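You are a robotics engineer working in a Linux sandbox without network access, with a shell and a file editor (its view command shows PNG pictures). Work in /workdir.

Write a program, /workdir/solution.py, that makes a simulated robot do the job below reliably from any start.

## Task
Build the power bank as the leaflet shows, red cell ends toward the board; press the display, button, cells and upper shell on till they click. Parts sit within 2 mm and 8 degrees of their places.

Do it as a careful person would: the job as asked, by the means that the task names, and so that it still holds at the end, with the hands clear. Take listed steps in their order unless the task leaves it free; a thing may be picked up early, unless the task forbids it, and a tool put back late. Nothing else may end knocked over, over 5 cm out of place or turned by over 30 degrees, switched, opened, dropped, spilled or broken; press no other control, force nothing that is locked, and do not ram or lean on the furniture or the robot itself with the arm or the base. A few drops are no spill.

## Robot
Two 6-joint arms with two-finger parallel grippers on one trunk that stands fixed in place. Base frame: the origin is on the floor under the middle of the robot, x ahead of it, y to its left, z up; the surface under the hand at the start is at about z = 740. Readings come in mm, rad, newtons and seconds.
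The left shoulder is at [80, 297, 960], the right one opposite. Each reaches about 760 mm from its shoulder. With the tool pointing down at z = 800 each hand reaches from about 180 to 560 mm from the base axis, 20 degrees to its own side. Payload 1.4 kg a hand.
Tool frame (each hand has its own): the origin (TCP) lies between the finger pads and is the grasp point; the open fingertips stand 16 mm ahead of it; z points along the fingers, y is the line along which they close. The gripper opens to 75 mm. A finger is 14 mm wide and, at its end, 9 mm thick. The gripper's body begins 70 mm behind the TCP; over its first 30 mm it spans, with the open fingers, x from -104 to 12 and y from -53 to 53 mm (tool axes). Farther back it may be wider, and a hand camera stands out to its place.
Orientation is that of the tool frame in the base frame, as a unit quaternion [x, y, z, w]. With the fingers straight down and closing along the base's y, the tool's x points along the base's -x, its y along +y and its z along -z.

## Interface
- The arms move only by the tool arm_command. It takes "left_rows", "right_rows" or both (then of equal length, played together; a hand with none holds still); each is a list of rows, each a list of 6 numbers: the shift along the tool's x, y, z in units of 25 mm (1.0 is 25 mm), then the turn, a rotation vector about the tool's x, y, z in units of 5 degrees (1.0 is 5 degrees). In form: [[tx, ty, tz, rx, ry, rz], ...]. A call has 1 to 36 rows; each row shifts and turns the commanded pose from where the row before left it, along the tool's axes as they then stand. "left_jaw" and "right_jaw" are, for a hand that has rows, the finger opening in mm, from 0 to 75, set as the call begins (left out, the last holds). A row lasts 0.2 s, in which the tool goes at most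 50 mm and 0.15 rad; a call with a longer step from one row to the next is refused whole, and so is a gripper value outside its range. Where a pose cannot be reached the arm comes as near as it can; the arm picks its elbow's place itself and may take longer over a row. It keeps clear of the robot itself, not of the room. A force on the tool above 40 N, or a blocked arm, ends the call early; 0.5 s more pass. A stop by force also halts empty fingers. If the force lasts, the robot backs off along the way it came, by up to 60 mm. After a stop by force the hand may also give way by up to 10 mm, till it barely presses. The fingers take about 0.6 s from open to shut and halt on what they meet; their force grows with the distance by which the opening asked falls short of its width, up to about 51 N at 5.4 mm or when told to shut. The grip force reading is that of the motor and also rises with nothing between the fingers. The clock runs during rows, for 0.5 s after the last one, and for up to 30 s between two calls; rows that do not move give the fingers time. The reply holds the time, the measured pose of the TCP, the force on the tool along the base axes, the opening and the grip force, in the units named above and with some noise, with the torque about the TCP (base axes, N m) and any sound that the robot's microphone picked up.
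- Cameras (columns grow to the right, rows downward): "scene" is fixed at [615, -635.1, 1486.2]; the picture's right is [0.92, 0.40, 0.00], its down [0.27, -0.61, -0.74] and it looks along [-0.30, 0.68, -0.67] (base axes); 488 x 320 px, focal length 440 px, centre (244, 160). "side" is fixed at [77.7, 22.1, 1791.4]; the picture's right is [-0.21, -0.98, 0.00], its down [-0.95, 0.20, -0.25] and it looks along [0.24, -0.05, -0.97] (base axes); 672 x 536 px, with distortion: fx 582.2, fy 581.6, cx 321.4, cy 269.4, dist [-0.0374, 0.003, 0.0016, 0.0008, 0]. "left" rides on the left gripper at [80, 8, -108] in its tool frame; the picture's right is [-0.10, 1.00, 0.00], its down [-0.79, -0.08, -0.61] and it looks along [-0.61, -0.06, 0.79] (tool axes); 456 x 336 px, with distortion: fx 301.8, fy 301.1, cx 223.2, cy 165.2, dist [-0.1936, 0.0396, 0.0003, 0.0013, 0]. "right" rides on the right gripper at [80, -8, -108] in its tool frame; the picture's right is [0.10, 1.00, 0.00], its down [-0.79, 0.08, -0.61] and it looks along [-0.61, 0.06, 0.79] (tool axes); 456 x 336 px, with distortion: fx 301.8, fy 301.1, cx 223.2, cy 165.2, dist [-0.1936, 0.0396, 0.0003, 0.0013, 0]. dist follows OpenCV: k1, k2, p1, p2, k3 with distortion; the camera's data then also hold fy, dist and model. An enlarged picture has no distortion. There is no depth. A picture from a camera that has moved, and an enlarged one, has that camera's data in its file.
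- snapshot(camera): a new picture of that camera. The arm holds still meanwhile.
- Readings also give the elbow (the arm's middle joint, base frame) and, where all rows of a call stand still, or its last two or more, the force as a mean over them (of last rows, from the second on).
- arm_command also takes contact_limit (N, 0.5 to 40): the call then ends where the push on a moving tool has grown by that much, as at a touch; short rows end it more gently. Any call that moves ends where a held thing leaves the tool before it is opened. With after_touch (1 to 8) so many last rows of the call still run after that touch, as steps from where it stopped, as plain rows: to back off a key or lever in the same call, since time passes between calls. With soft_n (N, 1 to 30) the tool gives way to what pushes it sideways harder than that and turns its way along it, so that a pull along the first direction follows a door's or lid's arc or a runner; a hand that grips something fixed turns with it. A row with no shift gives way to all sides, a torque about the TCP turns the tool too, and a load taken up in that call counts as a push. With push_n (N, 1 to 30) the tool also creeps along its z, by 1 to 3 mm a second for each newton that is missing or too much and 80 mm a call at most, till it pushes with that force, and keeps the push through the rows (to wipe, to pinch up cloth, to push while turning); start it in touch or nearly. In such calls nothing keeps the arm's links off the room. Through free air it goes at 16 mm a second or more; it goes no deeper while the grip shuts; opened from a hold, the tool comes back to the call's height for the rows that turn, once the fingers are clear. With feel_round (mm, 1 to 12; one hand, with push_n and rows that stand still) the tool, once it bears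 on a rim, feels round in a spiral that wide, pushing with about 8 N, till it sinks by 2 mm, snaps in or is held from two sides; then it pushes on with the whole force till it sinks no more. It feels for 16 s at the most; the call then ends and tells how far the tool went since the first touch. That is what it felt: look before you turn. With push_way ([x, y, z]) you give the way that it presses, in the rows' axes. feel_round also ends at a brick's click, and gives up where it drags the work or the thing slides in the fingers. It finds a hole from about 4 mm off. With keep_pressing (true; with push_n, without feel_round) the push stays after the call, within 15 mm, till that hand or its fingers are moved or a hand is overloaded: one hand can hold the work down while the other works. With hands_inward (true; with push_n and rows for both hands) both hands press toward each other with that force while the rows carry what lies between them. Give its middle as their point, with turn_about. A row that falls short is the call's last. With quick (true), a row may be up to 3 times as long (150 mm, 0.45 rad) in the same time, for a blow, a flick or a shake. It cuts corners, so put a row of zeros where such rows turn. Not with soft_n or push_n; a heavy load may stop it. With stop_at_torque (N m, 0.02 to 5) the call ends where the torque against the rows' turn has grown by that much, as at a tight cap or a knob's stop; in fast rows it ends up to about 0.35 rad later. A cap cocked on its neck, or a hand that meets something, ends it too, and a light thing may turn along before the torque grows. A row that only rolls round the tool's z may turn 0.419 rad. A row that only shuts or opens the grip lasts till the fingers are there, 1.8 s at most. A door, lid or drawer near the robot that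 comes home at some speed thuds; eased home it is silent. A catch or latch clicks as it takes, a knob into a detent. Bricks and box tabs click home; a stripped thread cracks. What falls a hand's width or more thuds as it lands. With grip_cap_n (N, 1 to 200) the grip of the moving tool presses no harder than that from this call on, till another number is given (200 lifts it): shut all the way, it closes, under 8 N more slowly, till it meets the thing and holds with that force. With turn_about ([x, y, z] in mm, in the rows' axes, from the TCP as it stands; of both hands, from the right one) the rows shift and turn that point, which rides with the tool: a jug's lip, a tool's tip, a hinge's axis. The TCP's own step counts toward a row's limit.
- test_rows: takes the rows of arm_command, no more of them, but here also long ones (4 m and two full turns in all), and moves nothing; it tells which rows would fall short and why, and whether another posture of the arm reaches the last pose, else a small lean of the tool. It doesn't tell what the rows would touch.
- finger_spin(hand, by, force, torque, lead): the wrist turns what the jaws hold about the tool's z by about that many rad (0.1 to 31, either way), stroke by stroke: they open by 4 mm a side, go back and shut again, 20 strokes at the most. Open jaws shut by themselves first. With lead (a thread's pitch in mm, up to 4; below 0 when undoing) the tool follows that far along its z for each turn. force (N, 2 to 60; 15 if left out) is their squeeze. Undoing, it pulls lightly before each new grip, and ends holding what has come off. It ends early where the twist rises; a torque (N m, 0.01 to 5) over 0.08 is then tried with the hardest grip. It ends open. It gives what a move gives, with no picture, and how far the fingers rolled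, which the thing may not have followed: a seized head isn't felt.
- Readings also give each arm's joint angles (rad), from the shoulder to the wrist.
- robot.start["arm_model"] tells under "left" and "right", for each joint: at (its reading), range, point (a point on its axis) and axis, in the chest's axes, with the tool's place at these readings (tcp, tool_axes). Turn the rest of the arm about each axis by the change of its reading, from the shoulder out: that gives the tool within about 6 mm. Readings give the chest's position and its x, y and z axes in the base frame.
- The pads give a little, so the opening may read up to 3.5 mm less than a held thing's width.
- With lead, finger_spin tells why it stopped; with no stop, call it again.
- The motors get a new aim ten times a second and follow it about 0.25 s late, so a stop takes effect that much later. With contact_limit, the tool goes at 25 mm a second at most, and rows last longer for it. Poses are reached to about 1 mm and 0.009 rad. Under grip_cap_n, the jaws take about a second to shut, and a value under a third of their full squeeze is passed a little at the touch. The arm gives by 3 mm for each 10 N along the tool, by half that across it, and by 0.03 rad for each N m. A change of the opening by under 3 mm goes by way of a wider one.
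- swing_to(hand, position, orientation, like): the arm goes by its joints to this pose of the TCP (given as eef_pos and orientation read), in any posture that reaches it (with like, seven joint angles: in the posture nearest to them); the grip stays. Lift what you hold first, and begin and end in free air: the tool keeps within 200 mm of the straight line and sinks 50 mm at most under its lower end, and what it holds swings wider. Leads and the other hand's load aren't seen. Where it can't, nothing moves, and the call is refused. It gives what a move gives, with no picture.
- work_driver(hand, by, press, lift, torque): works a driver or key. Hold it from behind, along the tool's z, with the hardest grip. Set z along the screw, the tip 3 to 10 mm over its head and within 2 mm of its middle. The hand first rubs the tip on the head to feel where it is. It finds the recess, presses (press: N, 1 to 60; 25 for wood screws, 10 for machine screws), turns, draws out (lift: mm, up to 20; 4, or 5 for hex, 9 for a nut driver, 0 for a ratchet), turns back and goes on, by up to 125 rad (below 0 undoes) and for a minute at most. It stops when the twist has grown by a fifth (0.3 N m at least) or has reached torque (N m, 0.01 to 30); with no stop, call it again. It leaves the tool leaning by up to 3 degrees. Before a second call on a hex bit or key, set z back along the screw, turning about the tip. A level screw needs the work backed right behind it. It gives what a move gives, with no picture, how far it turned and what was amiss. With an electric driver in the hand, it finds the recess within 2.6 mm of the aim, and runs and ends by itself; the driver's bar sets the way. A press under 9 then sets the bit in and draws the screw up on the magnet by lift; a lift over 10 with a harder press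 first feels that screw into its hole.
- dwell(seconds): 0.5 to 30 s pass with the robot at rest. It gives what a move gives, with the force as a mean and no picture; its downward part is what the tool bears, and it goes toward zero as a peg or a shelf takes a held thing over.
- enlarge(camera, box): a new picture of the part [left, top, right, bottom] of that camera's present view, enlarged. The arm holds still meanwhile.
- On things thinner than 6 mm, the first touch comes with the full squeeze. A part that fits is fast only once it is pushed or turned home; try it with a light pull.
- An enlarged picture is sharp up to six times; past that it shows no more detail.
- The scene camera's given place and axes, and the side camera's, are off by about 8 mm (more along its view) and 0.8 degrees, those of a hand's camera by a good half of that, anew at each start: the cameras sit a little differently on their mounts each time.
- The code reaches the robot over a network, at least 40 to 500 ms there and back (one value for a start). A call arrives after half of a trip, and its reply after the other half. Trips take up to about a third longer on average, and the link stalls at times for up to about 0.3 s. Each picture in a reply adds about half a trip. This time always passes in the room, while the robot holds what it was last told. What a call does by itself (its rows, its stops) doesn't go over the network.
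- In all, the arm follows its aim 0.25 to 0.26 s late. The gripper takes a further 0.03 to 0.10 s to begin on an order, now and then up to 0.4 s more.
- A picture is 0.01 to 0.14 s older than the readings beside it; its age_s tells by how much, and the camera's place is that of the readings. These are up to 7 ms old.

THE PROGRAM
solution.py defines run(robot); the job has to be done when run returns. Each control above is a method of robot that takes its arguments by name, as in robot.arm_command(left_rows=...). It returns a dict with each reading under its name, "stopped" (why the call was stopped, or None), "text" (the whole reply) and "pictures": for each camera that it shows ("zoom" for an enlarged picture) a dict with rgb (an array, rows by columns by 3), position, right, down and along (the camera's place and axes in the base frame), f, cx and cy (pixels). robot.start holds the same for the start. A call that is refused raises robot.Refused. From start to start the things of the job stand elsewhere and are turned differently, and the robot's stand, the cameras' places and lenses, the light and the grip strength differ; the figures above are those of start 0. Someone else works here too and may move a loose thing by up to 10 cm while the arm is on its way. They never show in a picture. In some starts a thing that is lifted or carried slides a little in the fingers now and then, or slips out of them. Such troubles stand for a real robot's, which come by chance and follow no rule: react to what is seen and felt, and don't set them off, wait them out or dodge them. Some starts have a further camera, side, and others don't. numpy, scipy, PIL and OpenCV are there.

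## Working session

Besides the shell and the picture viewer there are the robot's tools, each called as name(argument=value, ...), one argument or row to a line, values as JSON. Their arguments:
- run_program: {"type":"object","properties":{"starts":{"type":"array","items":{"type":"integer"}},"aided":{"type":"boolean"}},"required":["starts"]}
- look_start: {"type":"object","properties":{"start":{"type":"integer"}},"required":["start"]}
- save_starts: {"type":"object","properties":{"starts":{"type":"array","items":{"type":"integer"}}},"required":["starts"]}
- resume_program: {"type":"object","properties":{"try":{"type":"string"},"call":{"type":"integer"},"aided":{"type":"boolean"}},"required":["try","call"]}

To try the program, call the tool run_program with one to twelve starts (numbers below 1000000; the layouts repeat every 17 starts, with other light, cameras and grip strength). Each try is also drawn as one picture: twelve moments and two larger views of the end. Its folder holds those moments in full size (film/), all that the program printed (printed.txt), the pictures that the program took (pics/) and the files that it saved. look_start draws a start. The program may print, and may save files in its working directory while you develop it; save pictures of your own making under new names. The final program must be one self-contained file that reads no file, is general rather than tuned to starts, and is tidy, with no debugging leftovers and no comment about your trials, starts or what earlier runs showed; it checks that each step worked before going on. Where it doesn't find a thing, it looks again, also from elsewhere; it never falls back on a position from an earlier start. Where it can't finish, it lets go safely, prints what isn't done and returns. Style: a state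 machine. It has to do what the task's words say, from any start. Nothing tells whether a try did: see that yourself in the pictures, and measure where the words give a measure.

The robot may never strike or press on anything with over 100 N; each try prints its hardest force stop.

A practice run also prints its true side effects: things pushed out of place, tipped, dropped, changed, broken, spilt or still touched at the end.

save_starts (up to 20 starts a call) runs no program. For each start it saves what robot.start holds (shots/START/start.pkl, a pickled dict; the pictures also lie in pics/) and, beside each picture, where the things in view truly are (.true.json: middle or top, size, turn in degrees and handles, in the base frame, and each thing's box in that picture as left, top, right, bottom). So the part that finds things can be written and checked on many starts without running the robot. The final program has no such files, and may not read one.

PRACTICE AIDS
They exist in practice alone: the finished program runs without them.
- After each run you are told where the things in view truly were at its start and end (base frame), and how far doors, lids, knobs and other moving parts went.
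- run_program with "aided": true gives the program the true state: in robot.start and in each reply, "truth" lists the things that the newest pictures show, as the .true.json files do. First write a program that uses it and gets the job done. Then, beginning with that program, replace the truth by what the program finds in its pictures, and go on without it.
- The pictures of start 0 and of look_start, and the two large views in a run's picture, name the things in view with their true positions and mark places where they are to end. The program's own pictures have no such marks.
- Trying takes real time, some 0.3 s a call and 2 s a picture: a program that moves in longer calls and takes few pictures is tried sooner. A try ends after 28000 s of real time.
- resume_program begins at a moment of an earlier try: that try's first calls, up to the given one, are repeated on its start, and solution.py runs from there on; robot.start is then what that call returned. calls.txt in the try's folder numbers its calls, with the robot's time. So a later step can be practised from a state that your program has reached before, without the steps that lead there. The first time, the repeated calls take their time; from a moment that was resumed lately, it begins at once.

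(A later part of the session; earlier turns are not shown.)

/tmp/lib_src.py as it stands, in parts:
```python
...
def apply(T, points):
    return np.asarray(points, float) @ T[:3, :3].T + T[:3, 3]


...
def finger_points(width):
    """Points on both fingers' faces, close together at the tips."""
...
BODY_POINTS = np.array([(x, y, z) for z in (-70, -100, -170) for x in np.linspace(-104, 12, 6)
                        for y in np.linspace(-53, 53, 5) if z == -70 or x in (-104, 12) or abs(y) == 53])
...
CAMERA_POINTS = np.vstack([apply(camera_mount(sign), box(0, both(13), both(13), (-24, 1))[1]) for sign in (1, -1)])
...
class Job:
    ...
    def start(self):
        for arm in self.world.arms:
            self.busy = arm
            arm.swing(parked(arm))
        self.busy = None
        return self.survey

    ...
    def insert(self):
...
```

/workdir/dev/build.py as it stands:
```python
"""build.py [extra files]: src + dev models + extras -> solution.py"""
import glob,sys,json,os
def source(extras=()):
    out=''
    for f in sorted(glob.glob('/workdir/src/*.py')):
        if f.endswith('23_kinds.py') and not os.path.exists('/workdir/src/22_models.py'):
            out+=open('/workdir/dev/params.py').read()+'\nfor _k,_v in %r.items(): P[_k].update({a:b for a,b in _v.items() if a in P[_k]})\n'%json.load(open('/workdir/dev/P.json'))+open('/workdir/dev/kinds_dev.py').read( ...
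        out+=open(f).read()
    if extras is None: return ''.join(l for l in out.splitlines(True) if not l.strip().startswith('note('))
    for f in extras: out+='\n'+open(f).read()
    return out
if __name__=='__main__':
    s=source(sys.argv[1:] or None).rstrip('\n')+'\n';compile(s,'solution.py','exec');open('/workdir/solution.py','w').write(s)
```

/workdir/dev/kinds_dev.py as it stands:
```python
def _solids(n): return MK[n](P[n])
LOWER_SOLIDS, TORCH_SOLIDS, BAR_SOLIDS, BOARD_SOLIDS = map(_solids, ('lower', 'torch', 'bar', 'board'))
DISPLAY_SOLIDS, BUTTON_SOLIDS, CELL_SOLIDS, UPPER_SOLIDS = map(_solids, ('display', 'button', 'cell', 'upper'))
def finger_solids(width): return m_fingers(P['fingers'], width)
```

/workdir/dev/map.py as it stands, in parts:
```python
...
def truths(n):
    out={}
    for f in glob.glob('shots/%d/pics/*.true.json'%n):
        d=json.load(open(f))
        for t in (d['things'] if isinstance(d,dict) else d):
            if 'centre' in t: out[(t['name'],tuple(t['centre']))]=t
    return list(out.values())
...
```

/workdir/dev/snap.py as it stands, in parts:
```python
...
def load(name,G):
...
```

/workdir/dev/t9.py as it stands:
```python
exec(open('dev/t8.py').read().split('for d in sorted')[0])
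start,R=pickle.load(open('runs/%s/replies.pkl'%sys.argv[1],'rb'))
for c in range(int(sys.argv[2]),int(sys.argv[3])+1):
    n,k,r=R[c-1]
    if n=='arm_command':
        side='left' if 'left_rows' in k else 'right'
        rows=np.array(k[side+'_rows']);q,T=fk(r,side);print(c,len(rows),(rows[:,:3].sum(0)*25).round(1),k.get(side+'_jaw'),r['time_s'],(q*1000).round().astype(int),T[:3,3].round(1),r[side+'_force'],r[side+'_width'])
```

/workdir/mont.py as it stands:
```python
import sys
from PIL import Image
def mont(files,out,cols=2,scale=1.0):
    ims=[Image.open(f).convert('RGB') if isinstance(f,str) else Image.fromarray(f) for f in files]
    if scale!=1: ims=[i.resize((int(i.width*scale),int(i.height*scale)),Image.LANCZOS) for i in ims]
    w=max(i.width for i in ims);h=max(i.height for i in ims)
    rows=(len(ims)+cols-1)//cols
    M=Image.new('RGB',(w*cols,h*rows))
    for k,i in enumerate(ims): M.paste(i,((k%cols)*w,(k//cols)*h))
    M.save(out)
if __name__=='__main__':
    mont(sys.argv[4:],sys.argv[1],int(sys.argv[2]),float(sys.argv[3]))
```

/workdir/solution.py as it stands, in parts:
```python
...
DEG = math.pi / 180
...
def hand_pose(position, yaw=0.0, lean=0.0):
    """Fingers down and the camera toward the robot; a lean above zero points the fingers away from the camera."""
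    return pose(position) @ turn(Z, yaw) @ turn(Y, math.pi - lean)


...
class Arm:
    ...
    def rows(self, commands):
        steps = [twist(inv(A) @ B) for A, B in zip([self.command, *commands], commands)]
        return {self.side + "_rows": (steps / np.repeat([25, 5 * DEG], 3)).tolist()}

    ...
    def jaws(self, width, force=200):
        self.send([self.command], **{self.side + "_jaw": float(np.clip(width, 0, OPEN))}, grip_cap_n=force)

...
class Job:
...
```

```bash
cd /workdir; rm -f tmp/*; python3 -c "
import sys;sys.path.insert(0,'.')
from mont import mont
import glob
print(glob.glob('shots/13/pics/*'))
mont(sorted(glob.glob('shots/13/pics/*_s*.png'))+['runs/032_start183/film/05_346s.png','runs/032_start183/film/11_1507s.png'],'tmp/a.png',2,1.4)"; cat dev/t42.py | head -40
```

```text
['shots/13/pics/000_scene.png', 'shots/13/pics/000_left.json', 'shots/13/pics/000_left.png', 'shots/13/pics/000_side.true.json', 'shots/13/pics/000_scene.json', 'shots/13/pics/000_scene.true.json', 'shots/13/pics/000_right.true.json', 'shots/13/pics/000_right.png', 'shots/13/pics/000_left.true.json', 'shots/13/pics/000_side.json', 'shots/13/pics/000_right.json', 'shots/13/pics/000_side.png']
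import pickle,sys,numpy as np
sys.path.insert(0,'/workdir/dev')
from build import source
exec(source(None))
out=[o for o in pickle.load(open('/workdir/dev/body.pkl','rb')) if o[2][0,3]<300 and o[2][2,3]<930]
bad=np.array([o[3] for o in out]);Ts=np.array([o[2] for o in out])
for nm,PTS in(('body',BODY_POINTS),('body+f75',np.vstack([BODY_POINTS,finger_points(75)])),('f75',finger_points(75)),('body+f50',np.vstack([BODY_POINTS,finger_points(50)]))):
    P=PTS@Ts[:,:3,:3].transpose(0,2,1)+Ts[:,None,:3,3]
    for top in(820,840,860,880,900,920):
        m=np.where(P[...,2]<top,P[...,0],999).min(1)
        print(nm,top,'bad',np.percentile(m[bad],[0,50,90,100]).round(),'ok',np.sort(m[~bad])[[0,5,20,50,100]].round())
```

View /workdir/tmp/a.png

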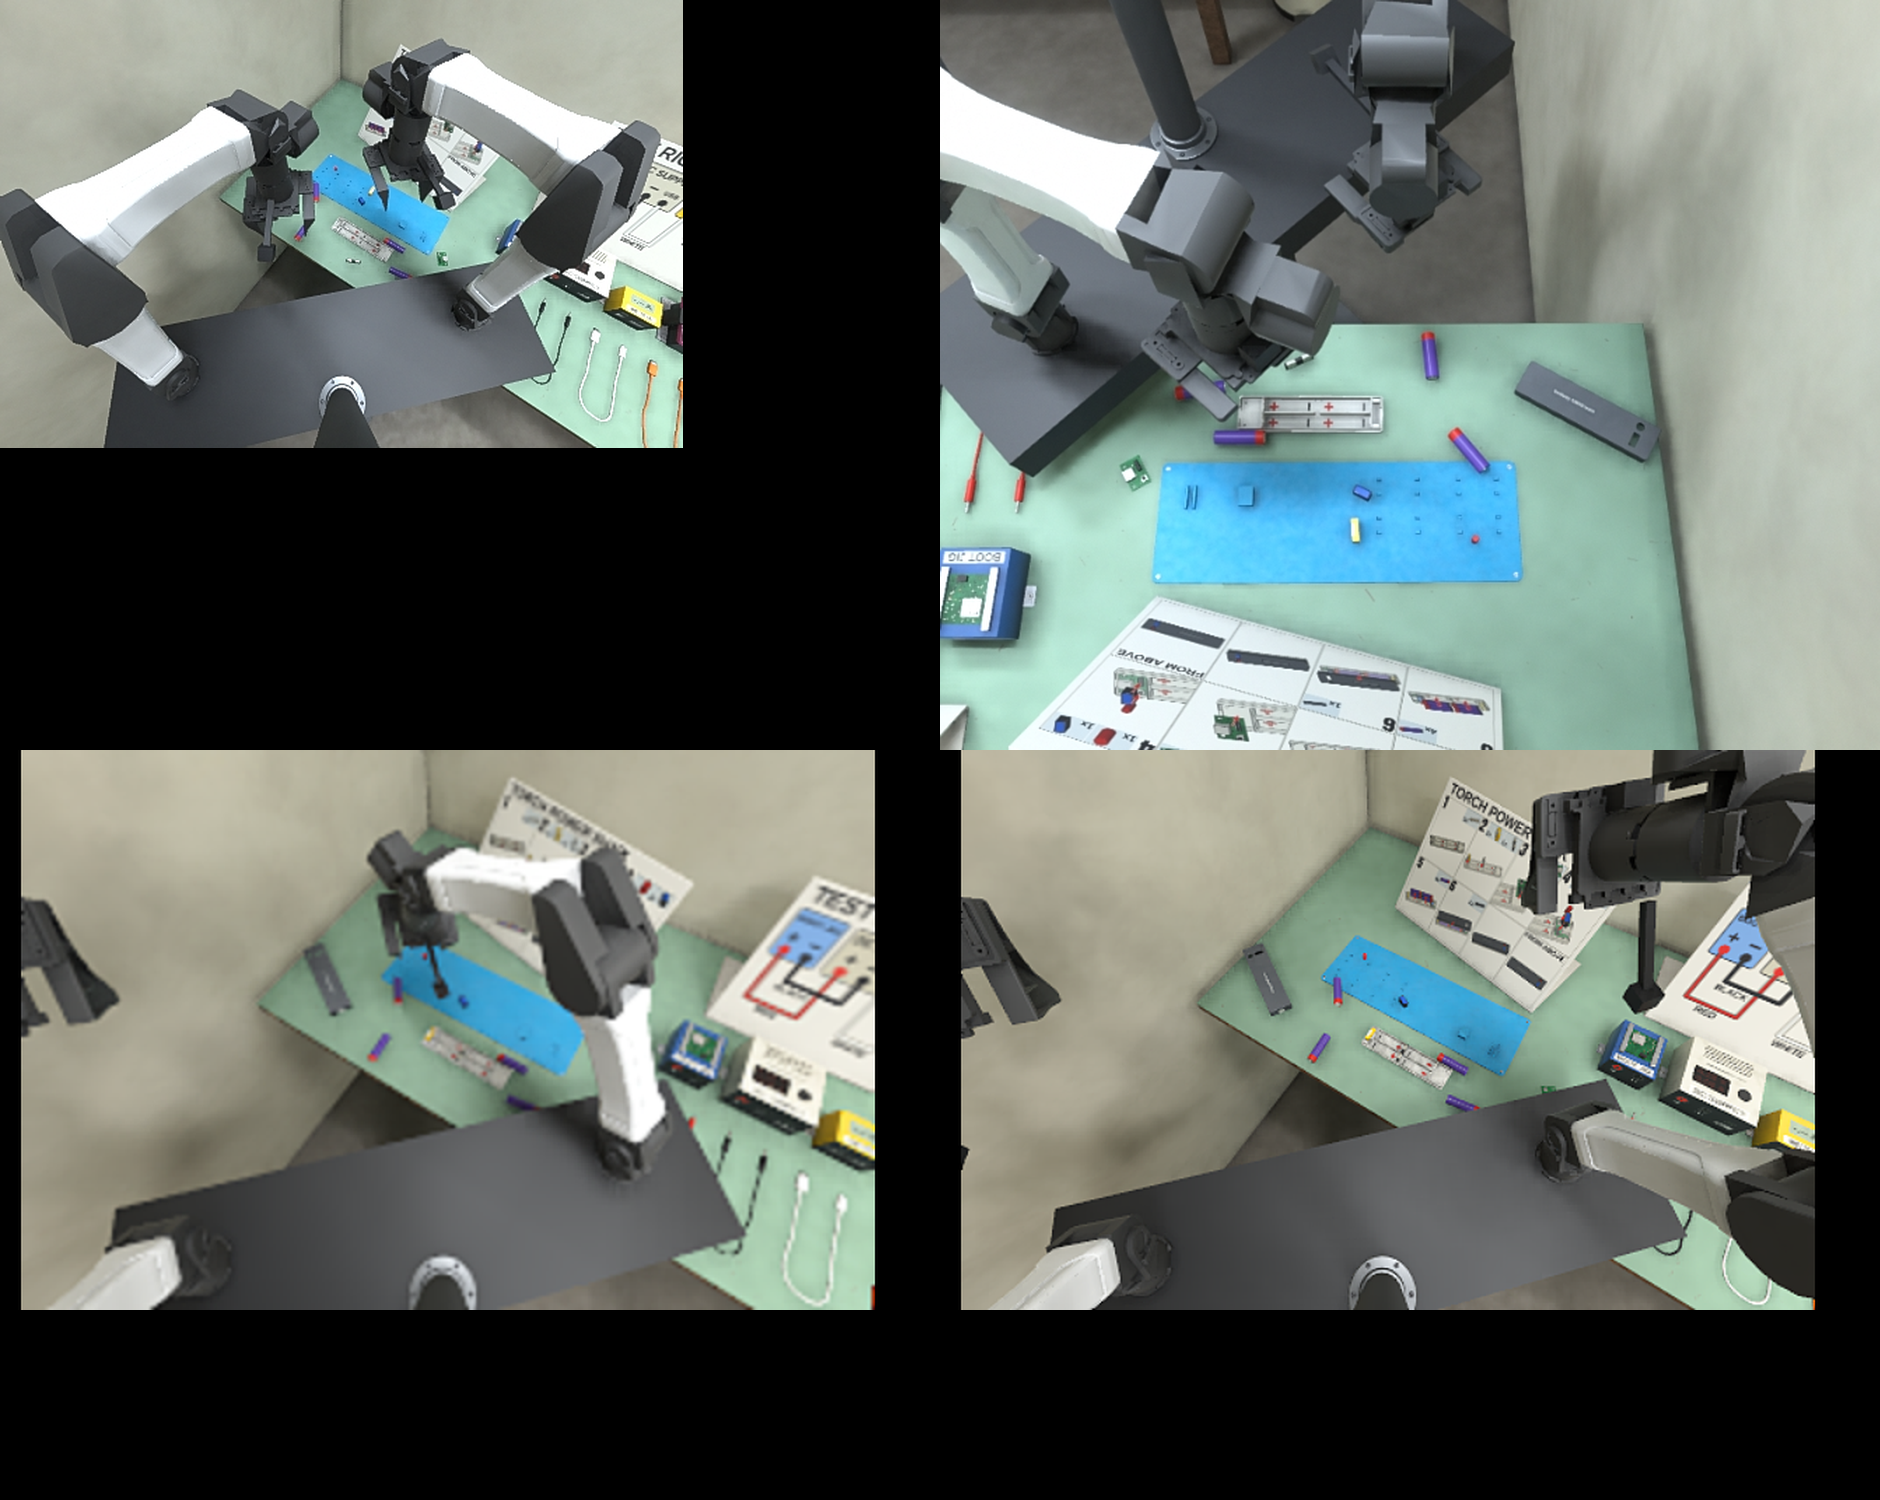

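```bash
cd /workdir; cat > dev/t43.py <<'E'
import pickle,numpy as np
s=pickle.load(open('/workdir/shots/13/start.pkl','rb'))
def ray(c,u,v):
    p=s['pictures'][c]
    x,y=(u-p['cx'])/p['f'],(v-p['cy'])/p.get('fy',p['f'])
    k=p.get('dist',[0,0])
    r=x*x+y*y;d=1+k[0]*r+k[1]*r*r;x/=d;y/=d
    return np.array(p['position']),np.array(p['along'])+x*np.array(p['right'])+y*np.array(p['down'])
for z in (820,850,880,895):
    out=[]
    for c,u,v in(('scene',486,263),('scene',554,371),('scene',120,331),('side',1032-940,474),('side',1513-940,42),('side',1014-940,462)):
        o,d=ray(c,u/1.4,v/1.4);out.append((o+d*(z-o[2])/d[2])[:2].round())
    print(z,*out)
print({c:s['pictures'][c]['position'] for c in s['pictures']})
E
python3 dev/t43.py; cat dev/t40.py | head -50
```

```text
820 [ 176. -406.] [ -73. -448.] [177. 460.] [ 169. -431.] [134. 451.] [ 142. -438.]
850 [ 169. -388.] [ -68. -428.] [170. 438.] [ 185. -427.] [151. 426.] [ 159. -433.]
880 [ 162. -370.] [ -64. -408.] [163. 416.] [ 200. -422.] [168. 401.] [ 175. -428.]
895 [ 158. -361.] [ -62. -398.] [159. 406.] [ 208. -419.] [176. 388.] [ 183. -426.]
{'scene': array([  20.7,  -12.5, 1476.8]), 'right': array([ 196.1, -193.8, 1120. ]), 'left': array([ 186.7,   63.8, 1099.8]), 'side': array([ 619.1, -292. , 1695.9])}
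import pickle,glob,re,sys,numpy as np
sys.path.insert(0,'/workdir/dev')
from build import source
exec(source(None))
out=[]
for d in sorted(glob.glob('/workdir/runs/02[3-9]_*')):
    try: start,R=pickle.load(open(d+'/replies.pkl','rb'))
    except Exception: continue
    cmd={}
    for name,k,r in R:
        if name=='swing_to': cmd[k['hand']]=pose(k['position'],Rotation.from_quat(k['orientation']).as_matrix())
        if name in('arm_command','test_rows'):
            for s in('left','right'):
                if s+'_rows' in k and cmd.get(s) is not None:
                    T=cmd[s];Ts=[]
                    for row in k[s+'_rows']: T=T@untwist(np.array(row)*np.repeat([25,5*DEG],3));Ts.append(T)
                    if name=='arm_command': cmd[s]=None if r['stopped'] or 'out of reach' in r['text'] else T
                    else:
                        m=re.search(r'fall short: row ([\d, ]+)',r['text']);bad=[int(x) for x in re.findall(r'\d+',m.group(1))] if m else []
                        body='body' in r['text']
                        if bad and not body: continue
                        for n,T in enumerate(Ts,1):
                            if bad and n>bad[0]: break
                            out.append((d[14:],s,T,n in bad))
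                        if bad and len(sys.argv)>1: print(d[14:],r['text'][:230].replace('\n',' '))
pickle.dump(out,open('/workdir/dev/body.pkl','wb'));print(len(out),sum(o[3] for o in out))
seen=[]
for d,s,T,b in out:
    if b and not any(distance(T,S)<12 and np.linalg.norm(rotvec(inv(T)@S))<.12 for S in seen):
        seen.append(T);c=apply(T,CAMERA_POINTS);bp=apply(T,BODY_POINTS);w=apply(T,WRIST_IN_TOOL)
        print(d,s[0],T[:3,3].round(),'cam',c[c[:,0].argmin()].round(),'body',bp[bp[:,0].argmin()].round(),'wrist',w.round(),'q',joints_for(T,1 if s=='left' else -1).round(2))
```

```bash
cd /workdir; python3 dev/t9.py 032_start183 274 303; sed -n 278,303p runs/032_start183/calls.txt; cat dev/hooks.py; cat dev/snap.py; cat dev/p2.py
```

```text
281 26 [-161.1 -224.1  218.4] 59.4 495.3 [-485  447 2222  878   80 -140] [ 196.5 -393.9  804.6] [-0.2, 0.8, 2.8] 59.8
284 28 [ 1.6 -1.9 33.5] None 500.3 [-489  447 2262  846   85 -134] [ 187.6 -390.6  799.3] [1.3, 0.5, 1.7] 59.8
285 5 [ 24.5  -1.4 -54.7] None 501.3 [-489  447 2262  848   85 -134] [ 187.3 -390.4  799.6] [2.6, -1.4, -0.5] 59.8
288 13 [ 1.6 -6.  -3.5] 59.4 511.0 [-529  229 2419  705   28 -187] [ 188.3 -389.9  804.2] [2.9, 0.5, -1.1] 59.8
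294 16 [  46.4  -24.6 -141.2] 75.0 525.2 [ -466  -464  2330  1241   143 -1442] [ 169.3 -429.9  949.8] [2.4, -2.2, 2.3] 74.7
300 16 [-42.9  22.7 139.6] 59.4 540.2 [-527  188 2419  709   54 -204] [ 190.8 -396.8  810.7] [0.7, 0.3, 3.1] 60.0
278 477.4 s enlarge
279 481.7 s enlarge
280 489.3 s test_rows
281 495.3 s arm_command
282 496.3 s swing_to
283 496.6 s enlarge
284 500.3 s arm_command
285 501.3 s arm_command
286 502.4 s swing_to
287 507.6 s test_rows
288 511.0 s arm_command
289 512.0 s swing_to
290 512.3 s enlarge
291 516.8 s enlarge
292 517.3 s enlarge
293 521.2 s test_rows
294 525.2 s arm_command
295 526.2 s swing_to
296 526.6 s enlarge
297 527.0 s enlarge
298 527.7 s enlarge
299 536.2 s test_rows
300 540.2 s arm_command
301 541.2 s swing_to
302 541.5 s enlarge
303 545.6 s enlarge
# ---- development hooks ----
import pickle, time, os, traceback
NAMES={'white lower shell':LOWER,'black contact bar':BAR,'yellow torch module':TORCH,'green charger board':BOARD,'blue charge display':DISPLAY,'red button cap':BUTTON,'purple cell':CELL,'grey upper shell':UPPER}
DEV=dict(calls=0,n=0,truth=[],log=[],replies=[],t0=time.time());NOTES=open('notes.txt','w')
def note(*a):
    def f(x):
        if isinstance(x,np.ndarray) and x.shape==(6,): return '[%.1f %.1f %.1f | %.1f %.1f %.1f]'%(*x[:3],*x[3:]/DEG)
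        if isinstance(x,np.ndarray): return str(np.round(x,1).tolist())
        return '%.2f'%x if isinstance(x,float) else str(x)
    NOTES.write('%d %s\n'%(DEV['calls'],' '.join(map(f,a))));NOTES.flush()
class Proxy:
    def __init__(s,robot): s.robot=robot;s.start=robot.start;s.Refused=robot.Refused;DEV['truth']=robot.start.get('truth',[])
    def __getattr__(s,name):
        def call(**k):
            if DEV['calls']>DEV.get('cap',1400): raise RuntimeError('call cap')
            try: r=getattr(s.robot,name)(**k)
            except s.Refused as e:
                DEV['calls']+=1;DEV['replies'].append(('refused',k,str(e)));note('REFUSED',name,str(e)[:200]);raise
            DEV['calls']+=1
            DEV['replies'].append((name,k,dict(r,pictures={c:{a:b for a,b in p.items() if a!='rgb'} for c,p in r.get('pictures',{}).items()})))
            if r.get('truth'):DEV['truth']=r['truth']
            extra=[l for l in r['text'].split('\n') if l and not l.startswith(('left_','right_','time_s','chest','left joints','right joints','truth','head pan','stops so far'))]
            if extra and name!='enlarge' and 'every row is in' not in r['text'] or any('heard' in l for l in extra):note('REPLY',r.get('stopped'),[l[:150] for l in extra])
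            return r
        return call
def overlay(pic,items,others=(),text=''):
    im=np.clip(pic.rgb,0,255).astype('u1')
    for shape,T in items:
        o=find_outline(pic,shape,T,others)
        if not len(o.points): continue
        off,cl=find_edges(pic,o,3)
        for p,a,c in zip(o.pixels,off,cl):
            cv2.circle(im,tuple(int(round(v*16)) for v in p),12,(0,255,0) if abs(a)<1.3 and c>.15 else (255,0,255),-1,cv2.LINE_AA,4)
    cv2.putText(im,text,(4,14),0,0.5,(255,255,0),1)
    return im
def save_overlay(picture,shape,T,others,name,text):
    DEV['n']+=1;cv2.imwrite('m%03d_%d_%s.jpg'%(DEV['calls'],DEV['n'],name[:3]),overlay(picture,[(shape,T)],others,'%d %s %s'%(DEV['calls'],name,text))[...,::-1])
def record(world,arm,thing,picture,fit,ok,what):
    DEV['log'].append(dict(call=DEV['calls'],what=what,kind=thing.kind.name,ok=ok,support=fit.support,side=arm.side,balance=arm.balance,f=picture.f,centre=picture.centre,eye=picture.eye,T=fit.T,width=arm.width,hand=arm.pose(),me=world.things.index(thing),
        seated=[world.things.index(t) for t in world.seated.values()],
        things=[(t.kind.name,t.pose(),'arm' if isinstance(t.carrier,Arm) else 'shell' if t.carrier else None) if t.known else None for t in world.things]))
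_fit=fit_shape
def fit_shape(picture,shape,T,prior,spread,others=(),*a,**k):
    f=_fit(picture,shape,T,prior,spread,others,*a,**k);DEV['fit']=(f,shape,others,prior);DEV['fits']=DEV.get('fits',[])[-3:]+[f];return f
_take=World.take_in
def take_in(self,arm,thing,picture,fit):
    f,shape,others,prior=DEV['fit']
    save_overlay(picture,shape,fit.T,others,thing.kind.name,'%.2f %d'%(fit.support,fit.count));record(self,arm,thing,picture,fit,True,'take')
    note('  see',thing.kind.name,fit.support,fit.count,twist(inv(prior)@fit.T))
    _take(self,arm,thing,picture,fit)
World.take_in=take_in
_measure=World.measure
def measure(self,arm,thing,picture,*a,**k):
    ok=_measure(self,arm,thing,picture,*a,**k)
    if not ok:
        f,shape,others,prior=DEV['fit'];f=max(DEV['fits'][-2:],key=lambda f:f.support)
        save_overlay(picture,shape,f.T,others,thing.kind.name,'FAIL %.2f %d'%(f.support,f.count));record(self,arm,thing,picture,f,False,'measure')
        note('UNSEEN',thing.kind.name,f.support,f.count,twist(inv(prior)@f.T))
    return ok
World.measure=measure
_rec=recognise
def recognise(picture,kind,shape,point,others,tumbled=False):
    m=_rec(picture,kind,shape,point,others,tumbled)
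    note('  rec',kind.name+'*'*tumbled,m.sure(),float(m.likeness),m.fit.support,m.fit.count,float(m.in_view),apply(m.fit.T,shape.middle),kind.face_down(m.fit.T))
    if not m.sure() and m.likeness>-1: save_overlay(picture,shape,m.fit.T,others,kind.name,'NO %.2f %.2f'%(m.likeness,m.fit.support))
    return m
_choose=Job.choose
def choose(self):
    if not DEV.get('listed') and self.room.drawn and not self.missing():
        DEV['listed']=True
        for t in self.world.things: note('THING',t.kind.name,*((t.middle(),heading(t.pose()[:3,0])/DEG,t.kind.face_down(t.pose())) if t.known else ['MISSING']))
        if DEV.get('survey_only'): return None
    return _choose(self)
Job.choose=choose
def run(robot):
    job=Job(Proxy(robot));DEV['job']=job
    try: job.run()
    except Exception: note(traceback.format_exc());print('CRASH',traceback.format_exc()[-300:])
    finally:
        for a in job.world.arms: note(a.side,'offsets',(a.offsets.value*1000).round().tolist(),'sag',a.sag.value*1000,'stand',a.stand.value)
        note('real time',time.time()-DEV['t0']);pickle.dump(DEV['log'],open('log.pkl','wb'));pickle.dump((robot.start,DEV['replies']),open('replies.pkl','wb'))
"""snap.py RUN [upto]: replays a run and pickles the state (room, things, arms) to /workdir/snaps/RUN_upto.pkl; load(name) rebuilds a Job in the present source."""
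import sys,pickle,os,types
sys.path.insert(0,'/workdir/dev')
import numpy as np
def save(run,upto=None):
    from replay import replay
    G=replay('/workdir/runs/'+run,upto);job=G['DEV']['job'];w=job.world
    S=dict(run=run,room={k:getattr(job.room,k) for k in('bench','ground','inside','mat') if hasattr(job.room,k)},nodes=[n.value for n in w.belief.nodes],cov=w.belief.cov,
           things=[(t.known,None if t.carrier is None else 'shell' if t.carrier is w.shell else t.carrier.side) for t in w.things],
           seated={k:w.things.index(t) for k,t in w.seated.items()},arms=[dict(joints=a.joints,command=a.command,trim=a.trim,balance=a.balance,width=a.width) for a in w.arms],
           start=job.robot.start)
    os.makedirs('/workdir/snaps',exist_ok=True);pickle.dump(S,open('/workdir/snaps/%s_%s.pkl'%(run,upto or 'end'),'wb'))
def load(name,G):
    S=pickle.load(open('/workdir/snaps/%s.pkl'%name,'rb'))
    job=G['Job'](types.SimpleNamespace(start=S['start'],Refused=Exception));w=job.world
    for k,v in S['room'].items(): setattr(job.room,k,v)
    job.room.drawn=True
    for n,v in zip(w.belief.nodes,S['nodes']): n.value=v
    w.belief.cov=S['cov']
    for t,(known,c) in zip(w.things,S['things']): t.known=known;t.carrier={None:None,'shell':w.shell,'left':w.arms[0],'right':w.arms[1]}[c]
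    for k,i in S['seated'].items(): w.seated[k]=w.things[i]
    for a,d in zip(w.arms,S['arms']): a.__dict__.update(d)
    return job
if __name__=='__main__': save(sys.argv[1],int(sys.argv[2]) if len(sys.argv)>2 else None)
exec(open('/workdir/dev/lib.py').read())
import snap
def show(job,m):
    H=workable((m.origin@m.grasp.G)[None],m.grasp.width,m.thing.points()[:,2].min())[0][0]
    return '%-12s %s %s direct %d rough %d fits %d w %.0f c %.1f lean %.0f cost %.1f joints %s'%(m.thing.kind.name,m.thing.middle()[:2].round(),m.arm.side[0],m.direct,m.grasp.rough,m.grasp.fits,m.grasp.width,m.grasp.cost,math.atan2(-H[2,0],-H[2,2])/DEG,m.cost,joints_for(H,m.arm.sign).round(2)[[2,3,5]])
if __name__=='__main__':
  for name in sys.argv[1:]:
    job=snap.load(name,globals());pl=job.planner;n=len(job.seated);print(name,'shell cost',pl.shell_costs(job.shell.pose()[None],STEPS[n:]))
    t0=time.time();print(show(job,pl.plan([job.shell],STEPS[n:])),'%.1fs'%(time.time()-t0))
    cells=job.world.loose(CELL)
    for k in range(n,10):
        kind=STEPS[k][0];t=cells.pop() if kind is CELL else job.world.loose(kind)[0]
        if t.known and (t.middle()[0]>640 or len(sys.argv)<3): t0=time.time();print(show(job,pl.plan([t],STEPS[k:])),'%.1fs'%(time.time()-t0))
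```

```bash
cd /workdir; grep -l "left the tool" runs/0[23]*/notes.txt; for r in 032_start198:505:516 032_start197:362:378; do IFS=: read a b c <<< $r; python3 dev/t9.py $a $b $c; awk -v b=$b -v c=$c '$1>=b && $1<=c' runs/$a/notes.txt | cut -c1-170; done; cat > dev/t44.py <<'E'
import sys;sys.path.insert(0,'/workdir/dev')
from map import truths
for n in range(17):
    t=truths(n)
    print(n,[(k[:12],v) for k,v in ([(x['name'],[round(a) for a in (x.get('middle') or x.get('top'))[:2]]) for x in t] if isinstance(t,list) else t.items())][:0],end='')
    print(type(t));break
print(t)
E
cat dev/map.py | head -20
```

```text
runs/021_start53/notes.txt
runs/021_start67/notes.txt
runs/027_start125/notes.txt
runs/027_start131/notes.txt
runs/027_start132/notes.txt
runs/029_start136/notes.txt
runs/029_start143/notes.txt
runs/029_start144/notes.txt
runs/030_start9/notes.txt
runs/031_start9/notes.txt
runs/032_start197/notes.txt
runs/032_start198/notes.txt
505 11 [  0.4   0.6 -26. ] None 995.5 [ 281  897 1314  972  -11 -644] [ 464.1 -209.   787.6] [-8.5, -2.1, -0.5] 17.5
508 20 [106.3 173.2  -3.9] None 1000.3 [ 480  703 1613  883  -14  311] [ 368.3 -121.7  802.1] [-5.1, -2.5, 0.0] 0.0
509 5 [  3.5  -0.3 -59.9] None 1002.0 [ 480  634 1524 1058  -14  309] [ 366.6 -122.7  850.6] [0.6, 0.4, -2.6] 0.0
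511 1 [0. 0. 0.] 75.0 1004.8 [ 478  634 1525 1056  -14  304] [ 367.2 -123.4  850.3] [0.5, 0.5, 0.5] 74.9
515 9 [-0.1 33.7 37.8] 54.4 1009.4 [ 599  499 1899  541   14  164] [356.3 -91.8 807.9] [8.5, 5.4, -2.0] 53.8
506   see cell 0.82 73 [-0.2 -0.1 -0.9 | 0.0 -0.5 0.2]
506 in hand [-1.2, 0.1, -0.3] [-0.0, -0.7, -0.2] 
508 REPLY stopped in row 12 (right hand): the held thing left the tool; the commanded pose is now the measured one ['stopped in row 12 (right hand): the held thing left t
513   rec cell True 0.93 0.94 88 0.99 [370.8, -83.2, 747.2] [-0.0, -0.0, -1.0]
513   see cell 0.94 88 [1.5 0.7 -2.6 | 1.2 1.2 1.7]
513 MOVE cell right 2 False 8.14
363 28 [ 0.1  1.4 28.7] None 622.9 [-862  709 1632  731   49 -909] [287.2 -30.8 793.2] [-3.2, 4.0, -0.6] 17.4
365 28 [ 3.5  0.7 -1. ] None 629.9 [-880  675 1682  695   21 -925] [282.2 -29.5 794.2] [1.5, -2.0, -1.7] 17.4
367 28 [-2.  -1.3 -0.4] None 636.7 [-878  681 1667  717   21 -923] [282.4 -28.4 795.2] [-3.2, 4.1, -0.6] 17.4
371 22 [ 70.6  75.3 -18.8] None 642.7 [-881  490 1915  684   39  318] [271.9  54.6 809.2] [-5.1, 5.5, 0.3] 0.0
372 5 [ -3.7  -1.2 -59.6] None 644.4 [-880  407 1810  885   39  321] [272.1  55.  860.7] [0.6, -0.2, -2.4] 0.0
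374 1 [0. 0. 0.] 75.0 646.5 [-881  408 1798  892   39  321] [273.4  53.1 863. ] [-1.4, 2.6, -0.6] 74.8
378 6 [ -4.1 -15.9  48.4] 54.4 650.7 [-922  473 1885  714   42  225] [261.4  39.1 820.9] [0.8, 0.8, 1.2] 53.8
362   see lower shell 0.89 149 [-3.2 -2.2 1.7 | -0.0 0.1 0.0]
364   see cell 0.82 76 [-1.5 -0.1 -1.4 | 0.0 2.4 0.1]
364 in hand [1.6, 0.0, 1.4] [0.0, 2.8, 0.0] 4
364   see lower shell 0.92 194 [-1.7 -0.2 0.7 | 0.0 0.3 -0.1]
364 align 0 3.43 [-3.4 -1.0 1.7 | -0.1 2.2 -0.1]
366   see cell 0.68 67 [0.7 0.1 -0.9 | 0.0 -0.5 -0.0]
366 in hand [1.1, -0.0, 2.1] [0.0, 2.3, 0.0] 4
366   see lower shell 0.94 186 [0.6 -0.8 1.5 | 0.3 -0.2 0.1]
366 align 1 2.49 [2.2 1.3 1.7 | -0.0 -0.0 0.0]
368   see cell 0.81 78 [1.4 -0.3 -2.1 | 0.0 -2.1 0.4]
368 in hand [0.6, 0.1, 2.9] [-0.0, 1.5, -0.1] 4
369   see cell 0.76 70 [1.2 -0.2 -1.6 | 0.0 -1.0 0.3]
369 in hand [0.3, 0.1, 3.3] [-0.1, 1.1, -0.2] 4
371 REPLY stopped in row 14 (left hand): the held thing left the tool; the commanded pose is now the measured one ['stopped in row 14 (left hand): the held thing left the
376   rec cell True 0.93 0.93 85 0.97 [274.6, 53.6, 748.6] [-0.0, -0.0, -1.0]
376   see cell 0.93 85 [-0.4 0.1 -0.7 | 0.2 0.5 -0.2]
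376 MOVE cell left 0 True 2.41
exec(open('dev/lib.py').read())
def truths(n):
    out={}
    for f in glob.glob('shots/%d/pics/*.true.json'%n):
        d=json.load(open(f))
        for t in (d['things'] if isinstance(d,dict) else d):
            if 'centre' in t: out[(t['name'],tuple(t['centre']))]=t
    return list(out.values())
if __name__=='__main__':
  acc=[];FF={};marks=[]
  xs,ys=np.meshgrid(np.arange(-800,800,1.5),np.arange(500,-650,-1.5))
  for n in range(17):
    tr=truths(n);ld=([t['centre'][:2] for t in tr if 'lead' in t['name']]+[[113,-269]])[0];F=pose([*ld,740],rot(Z*(-45 if ld[0]<150 else 0)*DEG))@shift(-320,410,0)@shift(450,0,0)@turn(Z,-90*DEG)
    st=pickle.load(open('shots/%d/start.pkl'%n,'rb'));d=st['pictures']['side']
    Pw=apply(inv(campose(d))@F,np.c_[xs.ravel(),ys.ravel(),0*xs.ravel()]);x,y=Pw[:,0]/Pw[:,2],Pw[:,1]/Pw[:,2];k=1-.0374*(x*x+y*y)
    im=cv2.remap(np.asarray(d['rgb']),(d['cx']+d['f']*x*k).reshape(xs.shape).astype('f4'),(d['cy']+d['f']*y*k).reshape(xs.shape).astype('f4'),1).astype('f4')
    im[im.sum(2)==0]=np.nan;acc.append(im)
    FF.update({id(t):inv(F) for t in tr})
    marks+=[(t['name'],apply(inv(F),t['centre']),t) for t in tr]+[('base',apply(inv(F),[0,0,0]),apply(inv(F),[80,0,0]))]
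    print(n,'base',apply(inv(F),[0,0,0])[:2].round(),[round(t['foot_top_z'][0]) for t in tr if 'shell' in t['name']],[t.get('tilt') for t in tr if 'shell' in t['name']])
```

```bash
cd /workdir; cat > dev/probe.py <<'E'
import re
def run(robot):
    job=Job(robot);job.start();arm=job.world.arms[1];out=[]
    rng=np.random.default_rng(1)
    for width in (0,40,75):
        arm.jaws(width);arm.jaws(width)
        for k in range(130):
            y=rng.uniform(-480,60);z=rng.choice([758,770,790,815,840]);lean=rng.uniform(-32,30);yaw=rng.uniform(-100,100)
            Ts=[hand_pose((x,y,z),yaw*DEG,lean*DEG) for x in np.arange(264,120,-4)]
            try: t=robot.test_rows(**arm.rows(Ts))['text']
            except robot.Refused as e: t='REFUSED '+str(e)
            out.append((width,y,z,lean,yaw,Ts,t))
    pickle.dump(out,open('probe.pkl','wb'))
E
python3 dev/build.py dev/hooks.py dev/probe.py; tail -3 solution.py
```

```text
            except robot.Refused as e: t='REFUSED '+str(e)
            out.append((width,y,z,lean,yaw,Ts,t))
    pickle.dump(out,open('probe.pkl','wb'))
```

run_program(
  starts=[13],
)

```text
start 13: the program ran to its end; ended at 176 s after 398 calls; force stops 0; side effects: none; picture: runs/033_start13/film.png
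truly, at the start (base frame, mm): white lower shell middle [328.0, -134.0, 747.0], turned -136.0 degrees; black contact bar middle [263.0, -94.0, 748.0], turned 160.0 degrees; yellow torch module middle [478.0, -199.0, 751.0], turned 49.0 degrees; green charger board middle [225.0, -345.0, 744.0], turned -104.0 degrees; blue charge display middle [450.0, -160.0, 750.0], turned -73.0 degrees; red button cap middle [589.0, -104.0, 751.0], turned 24.0 degrees; purple cell middle [508.0, -27.0, 751.0], turned 172.0 degrees; purple cell middle [202.0, -213.0, 749.0], turned -127.0 degrees; purple cell middle [383.0, 34.0, 749.0], turned 139.0 degrees; purple cell middle [288.0, -220.0, 749.0], turned 44.0 degrees; grey upper shell middle [581.0, 121.0, 748.0], turned 14.0 degrees; red banana plug middle [142.0, -465.0, 745.0], turned -135.0 degrees; leaflet middle [593.0, -398.0, 873.0], turned -150.0 degrees; red test lead middle [42.0, -410.0, 743.0]
truly, at the end (base frame, mm): white lower shell middle [328.0, -134.0, 747.0], turned -136.0 degrees; black contact bar middle [263.0, -94.0, 748.0], turned 160.0 degrees; yellow torch module middle [478.0, -199.0, 751.0], turned 49.0 degrees; green charger board middle [225.0, -345.0, 744.0], turned -104.0 degrees; blue charge display middle [450.0, -160.0, 750.0], turned -73.0 degrees; red button cap middle [589.0, -104.0, 751.0], turned 24.0 degrees; purple cell middle [508.0, -27.0, 751.0], turned 172.0 degrees; purple cell middle [202.0, -213.0, 749.0], turned -127.0 degrees; purple cell middle [383.0, 34.0, 749.0], turned 139.0 degrees; purple cell middle [288.0, -220.0, 749.0], turned 44.0 degrees; grey upper shell middle [581.0, 121.0, 748.0], turned 14.0 degrees; leaflet middle [593.0, -398.0, 873.0], turned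 -150.0 degrees
```

```bash
cd /workdir; python3 dev/build.py dev/hooks.py; cat > dev/t45.py <<'E'
import pickle,sys,re,numpy as np
sys.path.insert(0,'/workdir/dev')
from build import source
exec(source(None))
out=pickle.load(open('/workdir/runs/033_start13/probe.pkl','rb'))
rows=[]
for w,y,z,lean,yaw,Ts,t in out:
    m=re.search(r'fall short: row ([\d, \-to]+)',t)
    if not m: rows.append((w,y,z,lean,yaw,None,None,t[:60]));continue
    first=int(re.findall(r'\d+',m.group(1))[0]);rows.append((w,y,z,lean,yaw,first,Ts[first-1],t[t.find('(')+1:][:70]))
if __name__=='__main__':
  print(out[0][-1]);print(out[1][-1])
  for w,y,z,lean,yaw,first,T,t in sorted(rows,key=lambda r:(r[0],r[2],r[1]))[::4]:
    if T is None: print(w,round(y),z,round(lean),round(yaw),'free');continue
    f=apply(T,finger_points(w));c=apply(T,CAMERA_POINTS);b=apply(T,BODY_POINTS)
    print(w,round(y),z,round(lean),round(yaw),'x',T[0,3],'f',f[f[:,0].argmin()].round()[[0,2]],'c',c[c[:,0].argmin()].round()[[0,2]],'b',b[b[:,0].argmin()].round()[[0,2]],'body' if 'body' in t else t[8:40])
E
python3 dev/t45.py
```

```text
right hand would fall short: row 15, 16, 17, 18, 19, 20, 21, 22, 23, 24, 25, 26, 27, 28, 29, 30, 31, 32, 33, 34, 35, 36 (row 15: the arm would meet the robot's body; short by 4.0 mm and 0.0 rad; no clear posture reaches the last pose from here)
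right hand would fall short: row 24, 25, 26, 27, 28, 29, 30, 31, 32, 33, 34, 35, 36 (row 24: the arm would meet the robot's body; short by 6.0 mm and 0.0 rad; no clear posture reaches the last pose from here)
0 -463 758 18 57 x 196.0 f [163. 805.] c [103. 839.] b [117. 916.] body
0 -421 758 -14 -37 x 164.0 f [150. 744.] c [ 94. 899.] b [137. 829.] body
0 -349 758 0 -4 x 196.0 f [187. 810.] c [ 89. 876.] b [179. 928.] body
0 -277 758 -12 38 x 172.0 f [158. 744.] c [ 98. 896.] b [142. 829.] body
0 -145 758 -16 -20 x 160.0 f [146. 745.] c [ 90. 902.] b [150. 829.] body
0 -62 758 15 19 x 264.0 f [237. 806.] c [133. 846.] b [194. 919.] body
0 46 758 11 4 x 264.0 f [245. 808.] c [137. 855.] b [216. 923.] body
0 -393 770 0 -77 x 204.0 f [178. 822.] c [158. 889.] b [150. 840.] body
0 -253 770 -25 27 x 160.0 f [144. 759.] c [112. 922.] b [153. 838.] body
0 -190 770 27 91 x 208.0 f [182. 847.] c [187. 828.] b [154. 880.] body
0 -31 770 19 -67 x 264.0 f [232. 817.] c [189. 848.] b [189. 927.] oint 6 at its end (1 is at the s
0 -437 790 4 61 x 196.0 f [169. 841.] c [122. 902.] b [138. 959.] body
0 -370 790 -16 50 x 176.0 f [161. 842.] c [115. 933.] b [140. 861.] body
0 -314 790 0 -48 x 184.0 f [161. 842.] c [ 97. 909.] b [137. 860.] body
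0 -207 790 17 -41 x 192.0 f [159. 838.] c [ 76. 874.] b [112. 949.] body
0 -179 790 -6 83 x 204.0 f [179. 842.] c [170. 919.] b [151. 861.] body
0 -144 790 -25 -77 x 196.0 f [175. 840.] c [163. 941.] b [148. 859.] body
0 -89 790 2 -45 x 184.0 f [160. 842.] c [ 92. 906.] b [135. 960.] body
0 15 790 1 -8 x 168.0 f [157. 842.] c [ 61. 908.] b [146. 960.] body
0 -467 815 -28 93 x 212.0 f [183. 830.] c [190. 969.] b [150. 916.] body
0 -355 815 20 -22 x 224.0 f [192. 861.] c [ 87. 891.] b [139. 970.] body
0 -273 815 -7 -40 x 172.0 f [155. 867.] c [ 89. 946.] b [135. 886.] body
0 -243 815 7 -24 x 176.0 f [154. 866.] c [ 59. 920.] b [124. 982.] body
0 -144 815 -30 67 x 184.0 f [169. 864.] c [150. 970.] b [145. 882.] body
0 -18 815 -22 83 x 200.0 f [177. 866.] c [170. 964.] b [149. 884.] body
0 -445 840 -22 -45 x 148.0 f [133. 828.] c [ 94. 989.] b [121. 909.] body
0 -386 840 -2 -25 x 184.0 f [169. 892.] c [ 84. 962.] b [153. 910.] body
0 -330 840 0 -39 x 204.0 f [183. 892.] c [109. 959.] b [161. 910.] body
0 -306 840 -7 -30 x 196.0 f [183. 892.] c [108. 971.] b [167. 911.] body
0 -194 840 6 -93 x 220.0 f [192. 899.] c [203. 948.] b [162. 920.] joint 6 at its end (1 is at the 
0 -134 840 -8 -24 x 168.0 f [156. 825.] c [ 81. 973.] b [145. 911.] body
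0 -69 840 -30 -11 x 172.0 f [156. 830.] c [139. 995.] b [187. 906.] body
0 27 840 -25 -28 x 172.0 f [156. 828.] c [122. 991.] b [163. 909.] body
40 -438 758 27 -3 x 264.0 f [232. 801.] c [115. 816.] b [174. 904.] body
40 -364 758 11 -74 x 208.0 f [160. 808.] c [151. 855.] b [145. 922.] body
40 -325 758 -16 43 x 184.0 f [156. 744.] c [118. 901.] b [153. 829.] body
40 -260 758 -3 74 x 204.0 f [159. 810.] c [155. 882.] b [151. 828.] body
40 -199 758 25 56 x 236.0 f [183. 802.] c [136. 822.] b [146. 907.] body
40 -37 758 18 28 x 264.0 f [223. 805.] c [134. 840.] b [183. 916.] body
40 13 758 -23 95 x 216.0 f [164. 780.] c [197. 915.] b [150. 874.] body
40 59 758 -3 -41 x 192.0 f [159. 810.] c [102. 881.] b [151. 828.] body
40 -364 770 -21 -86 x 204.0 f [160. 821.] c [177. 918.] b [152. 840.] body
40 -308 770 14 -26 x 264.0 f [227. 819.] c [138. 861.] b [194. 932.] body
40 -281 770 -25 -13 x 160.0 f [141. 758.] c [113. 922.] b [167. 838.] body
40 -209 770 -26 5 x 156.0 f [140. 759.] c [112. 923.] b [171. 838.] body
40 -54 770 -18 -81 x 248.0 f [205. 822.] c [215. 915.] b [197. 840.] oint 6 at its end (1 is at the s
40 -36 770 7 -29 x 192.0 f [158. 821.] c [ 77. 875.] b [137. 937.] body
40 24 770 -8 51 x 192.0 f [157. 822.] c [119. 902.] b [149. 841.] body
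40 -405 790 -6 7 x 168.0 f [156. 775.] c [ 75. 919.] b [157. 861.] body
40 -266 790 -19 -15 x 172.0 f [153. 777.] c [109. 936.] b [169. 860.] body
40 -154 790 8 -14 x 184.0 f [160. 841.] c [ 63. 894.] b [138. 957.] body
40 -75 790 -21 65 x 196.0 f [160. 841.] c [152. 938.] b [153. 860.] body
40 10 790 15 -65 x 264.0 f [215. 838.] c [187. 879.] b [192. 951.] oint 6 at its end (1 is at the s
40 -466 815 -22 50 x 188.0 f [158. 803.] c [136. 964.] b [157. 885.] body
40 -211 815 0 58 x 200.0 f [158. 867.] c [126. 934.] b [149. 885.] body
40 -116 815 -32 2 x 172.0 f [156. 805.] c [144. 972.] b [196. 881.] body
40 -88 815 15 41 x 200.0 f [155. 863.] c [ 86. 903.] b [123. 976.] body
40 -16 815 -30 54 x 264.0 f [232. 805.] c [227. 970.] b [236. 882.] oint 4 at its end (1 is at the s
40 47 815 19 66 x 208.0 f [157. 862.] c [130. 894.] b [132. 972.] body
40 -435 840 -16 49 x 188.0 f [159. 827.] c [127. 983.] b [153. 911.] body
40 -308 840 -7 -70 x 196.0 f [153. 892.] c [144. 970.] b [145. 911.] body
40 -134 840 3 36 x 184.0 f [150. 892.] c [ 82. 954.] b [ 137. 1009.] body
40 -72 840 -27 -72 x 196.0 f [158. 889.] c [162. 993.] b [152. 908.] body
40 -46 840 23 81 x 200.0 f [151. 885.] c [155. 909.] b [136. 992.] body
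40 44 840 -5 -43 x 188.0 f [155. 892.] c [104. 968.] b [147. 911.] body
75 -472 758 15 -68 x 228.0 f [163. 807.] c [157. 847.] b [158. 919.] body
75 -226 758 3 -37 x 208.0 f [163. 810.] c [107. 872.] b [160. 927.] body
75 -181 758 10 57 x 224.0 f [163. 808.] c [138. 857.] b [157. 923.] body
75 -74 758 -26 -72 x 216.0 f [161. 808.] c [182. 911.] b [172. 826.] body
75 -26 758 -3 -67 x 220.0 f [161. 810.] c [161. 882.] b [168. 829.] body
75 -416 770 -8 76 x 220.0 f [159. 822.] c [177. 902.] b [168. 841.] body
75 -320 770 -5 -40 x 204.0 f [161. 822.] c [118. 897.] b [165. 841.] body
75 -300 770 -3 -4 x 192.0 f [181. 754.] c [ 93. 895.] b [180. 841.] body
75 -272 770 9 83 x 224.0 f [160. 820.] c [187. 872.] b [167. 936.] body
75 -94 770 10 88 x 224.0 f [161. 820.] c [197. 870.] b [170. 935.] body
75 -7 770 29 -33 x 264.0 f [203. 812.] c [127. 823.] b [157. 912.] body
75 33 770 -2 -10 x 176.0 f [160. 822.] c [ 74. 892.] b [157. 840.] body
75 -446 790 22 -39 x 264.0 f [204. 836.] c [141. 863.] b [173. 944.] body
75 -354 790 -7 -45 x 204.0 f [159. 842.] c [125. 921.] b [164. 861.] body
75 -239 790 -6 -70 x 220.0 f [161. 842.] c [166. 918.] b [168. 861.] body
75 -82 790 -11 -100 x 264.0 f [189. 828.] c [252. 916.] b [188. 937.] oint 6 at its end (1 is at the s
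75 6 790 -1 17 x 184.0 f [160. 842.] c [ 80. 911.] b [159. 860.] body
75 -425 815 -10 -29 x 152.0 f [121. 800.] c [ 70. 950.] b [127. 886.] body
75 -326 815 9 -27 x 224.0 f [182. 865.] c [106. 917.] b [166. 981.] body
75 -229 815 23 33 x 220.0 f [163. 860.] c [ 88. 884.] b [126. 967.] body
75 -186 815 15 -74 x 224.0 f [158. 864.] c [165. 904.] b [158. 977.] body
75 -155 815 -7 80 x 220.0 f [158. 867.] c [182. 946.] b [167. 886.] body
75 -101 815 22 -79 x 264.0 f [198. 861.] c [213. 887.] b [197. 968.] oint 6 at its end (1 is at the s
75 -8 815 -31 -46 x 204.0 f [161. 805.] c [168. 970.] b [183. 881.] body
75 30 815 -17 -3 x 172.0 f [158. 802.] c [106. 960.] b [178. 885.] body
75 -449 840 6 -61 x 156.0 f [ 95. 891.] c [ 80. 947.] b [  95. 1008.] body
75 -357 840 -3 -31 x 204.0 f [168. 892.] c [108. 964.] b [170. 911.] body
75 -289 840 -6 -26 x 196.0 f [167. 892.] c [105. 969.] b [169. 911.] body
75 -227 840 30 40 x 208.0 f [143. 882.] c [ 79. 892.] b [102. 982.] body
75 -182 840 -26 -86 x 216.0 f [155. 890.] c [190. 993.] b [165. 908.] body
75 -75 840 -31 -68 x 212.0 f [162. 888.] c [180. 995.] b [173. 906.] body
75 -33 840 19 -10 x 184.0 f [150. 887.] c [ 45. 919.] b [109. 997.] body
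75 19 840 -31 -92 x 264.0 f [198. 851.] c [242. 995.] b [204. 933.] oint 6 at its end (1 is at the s
```

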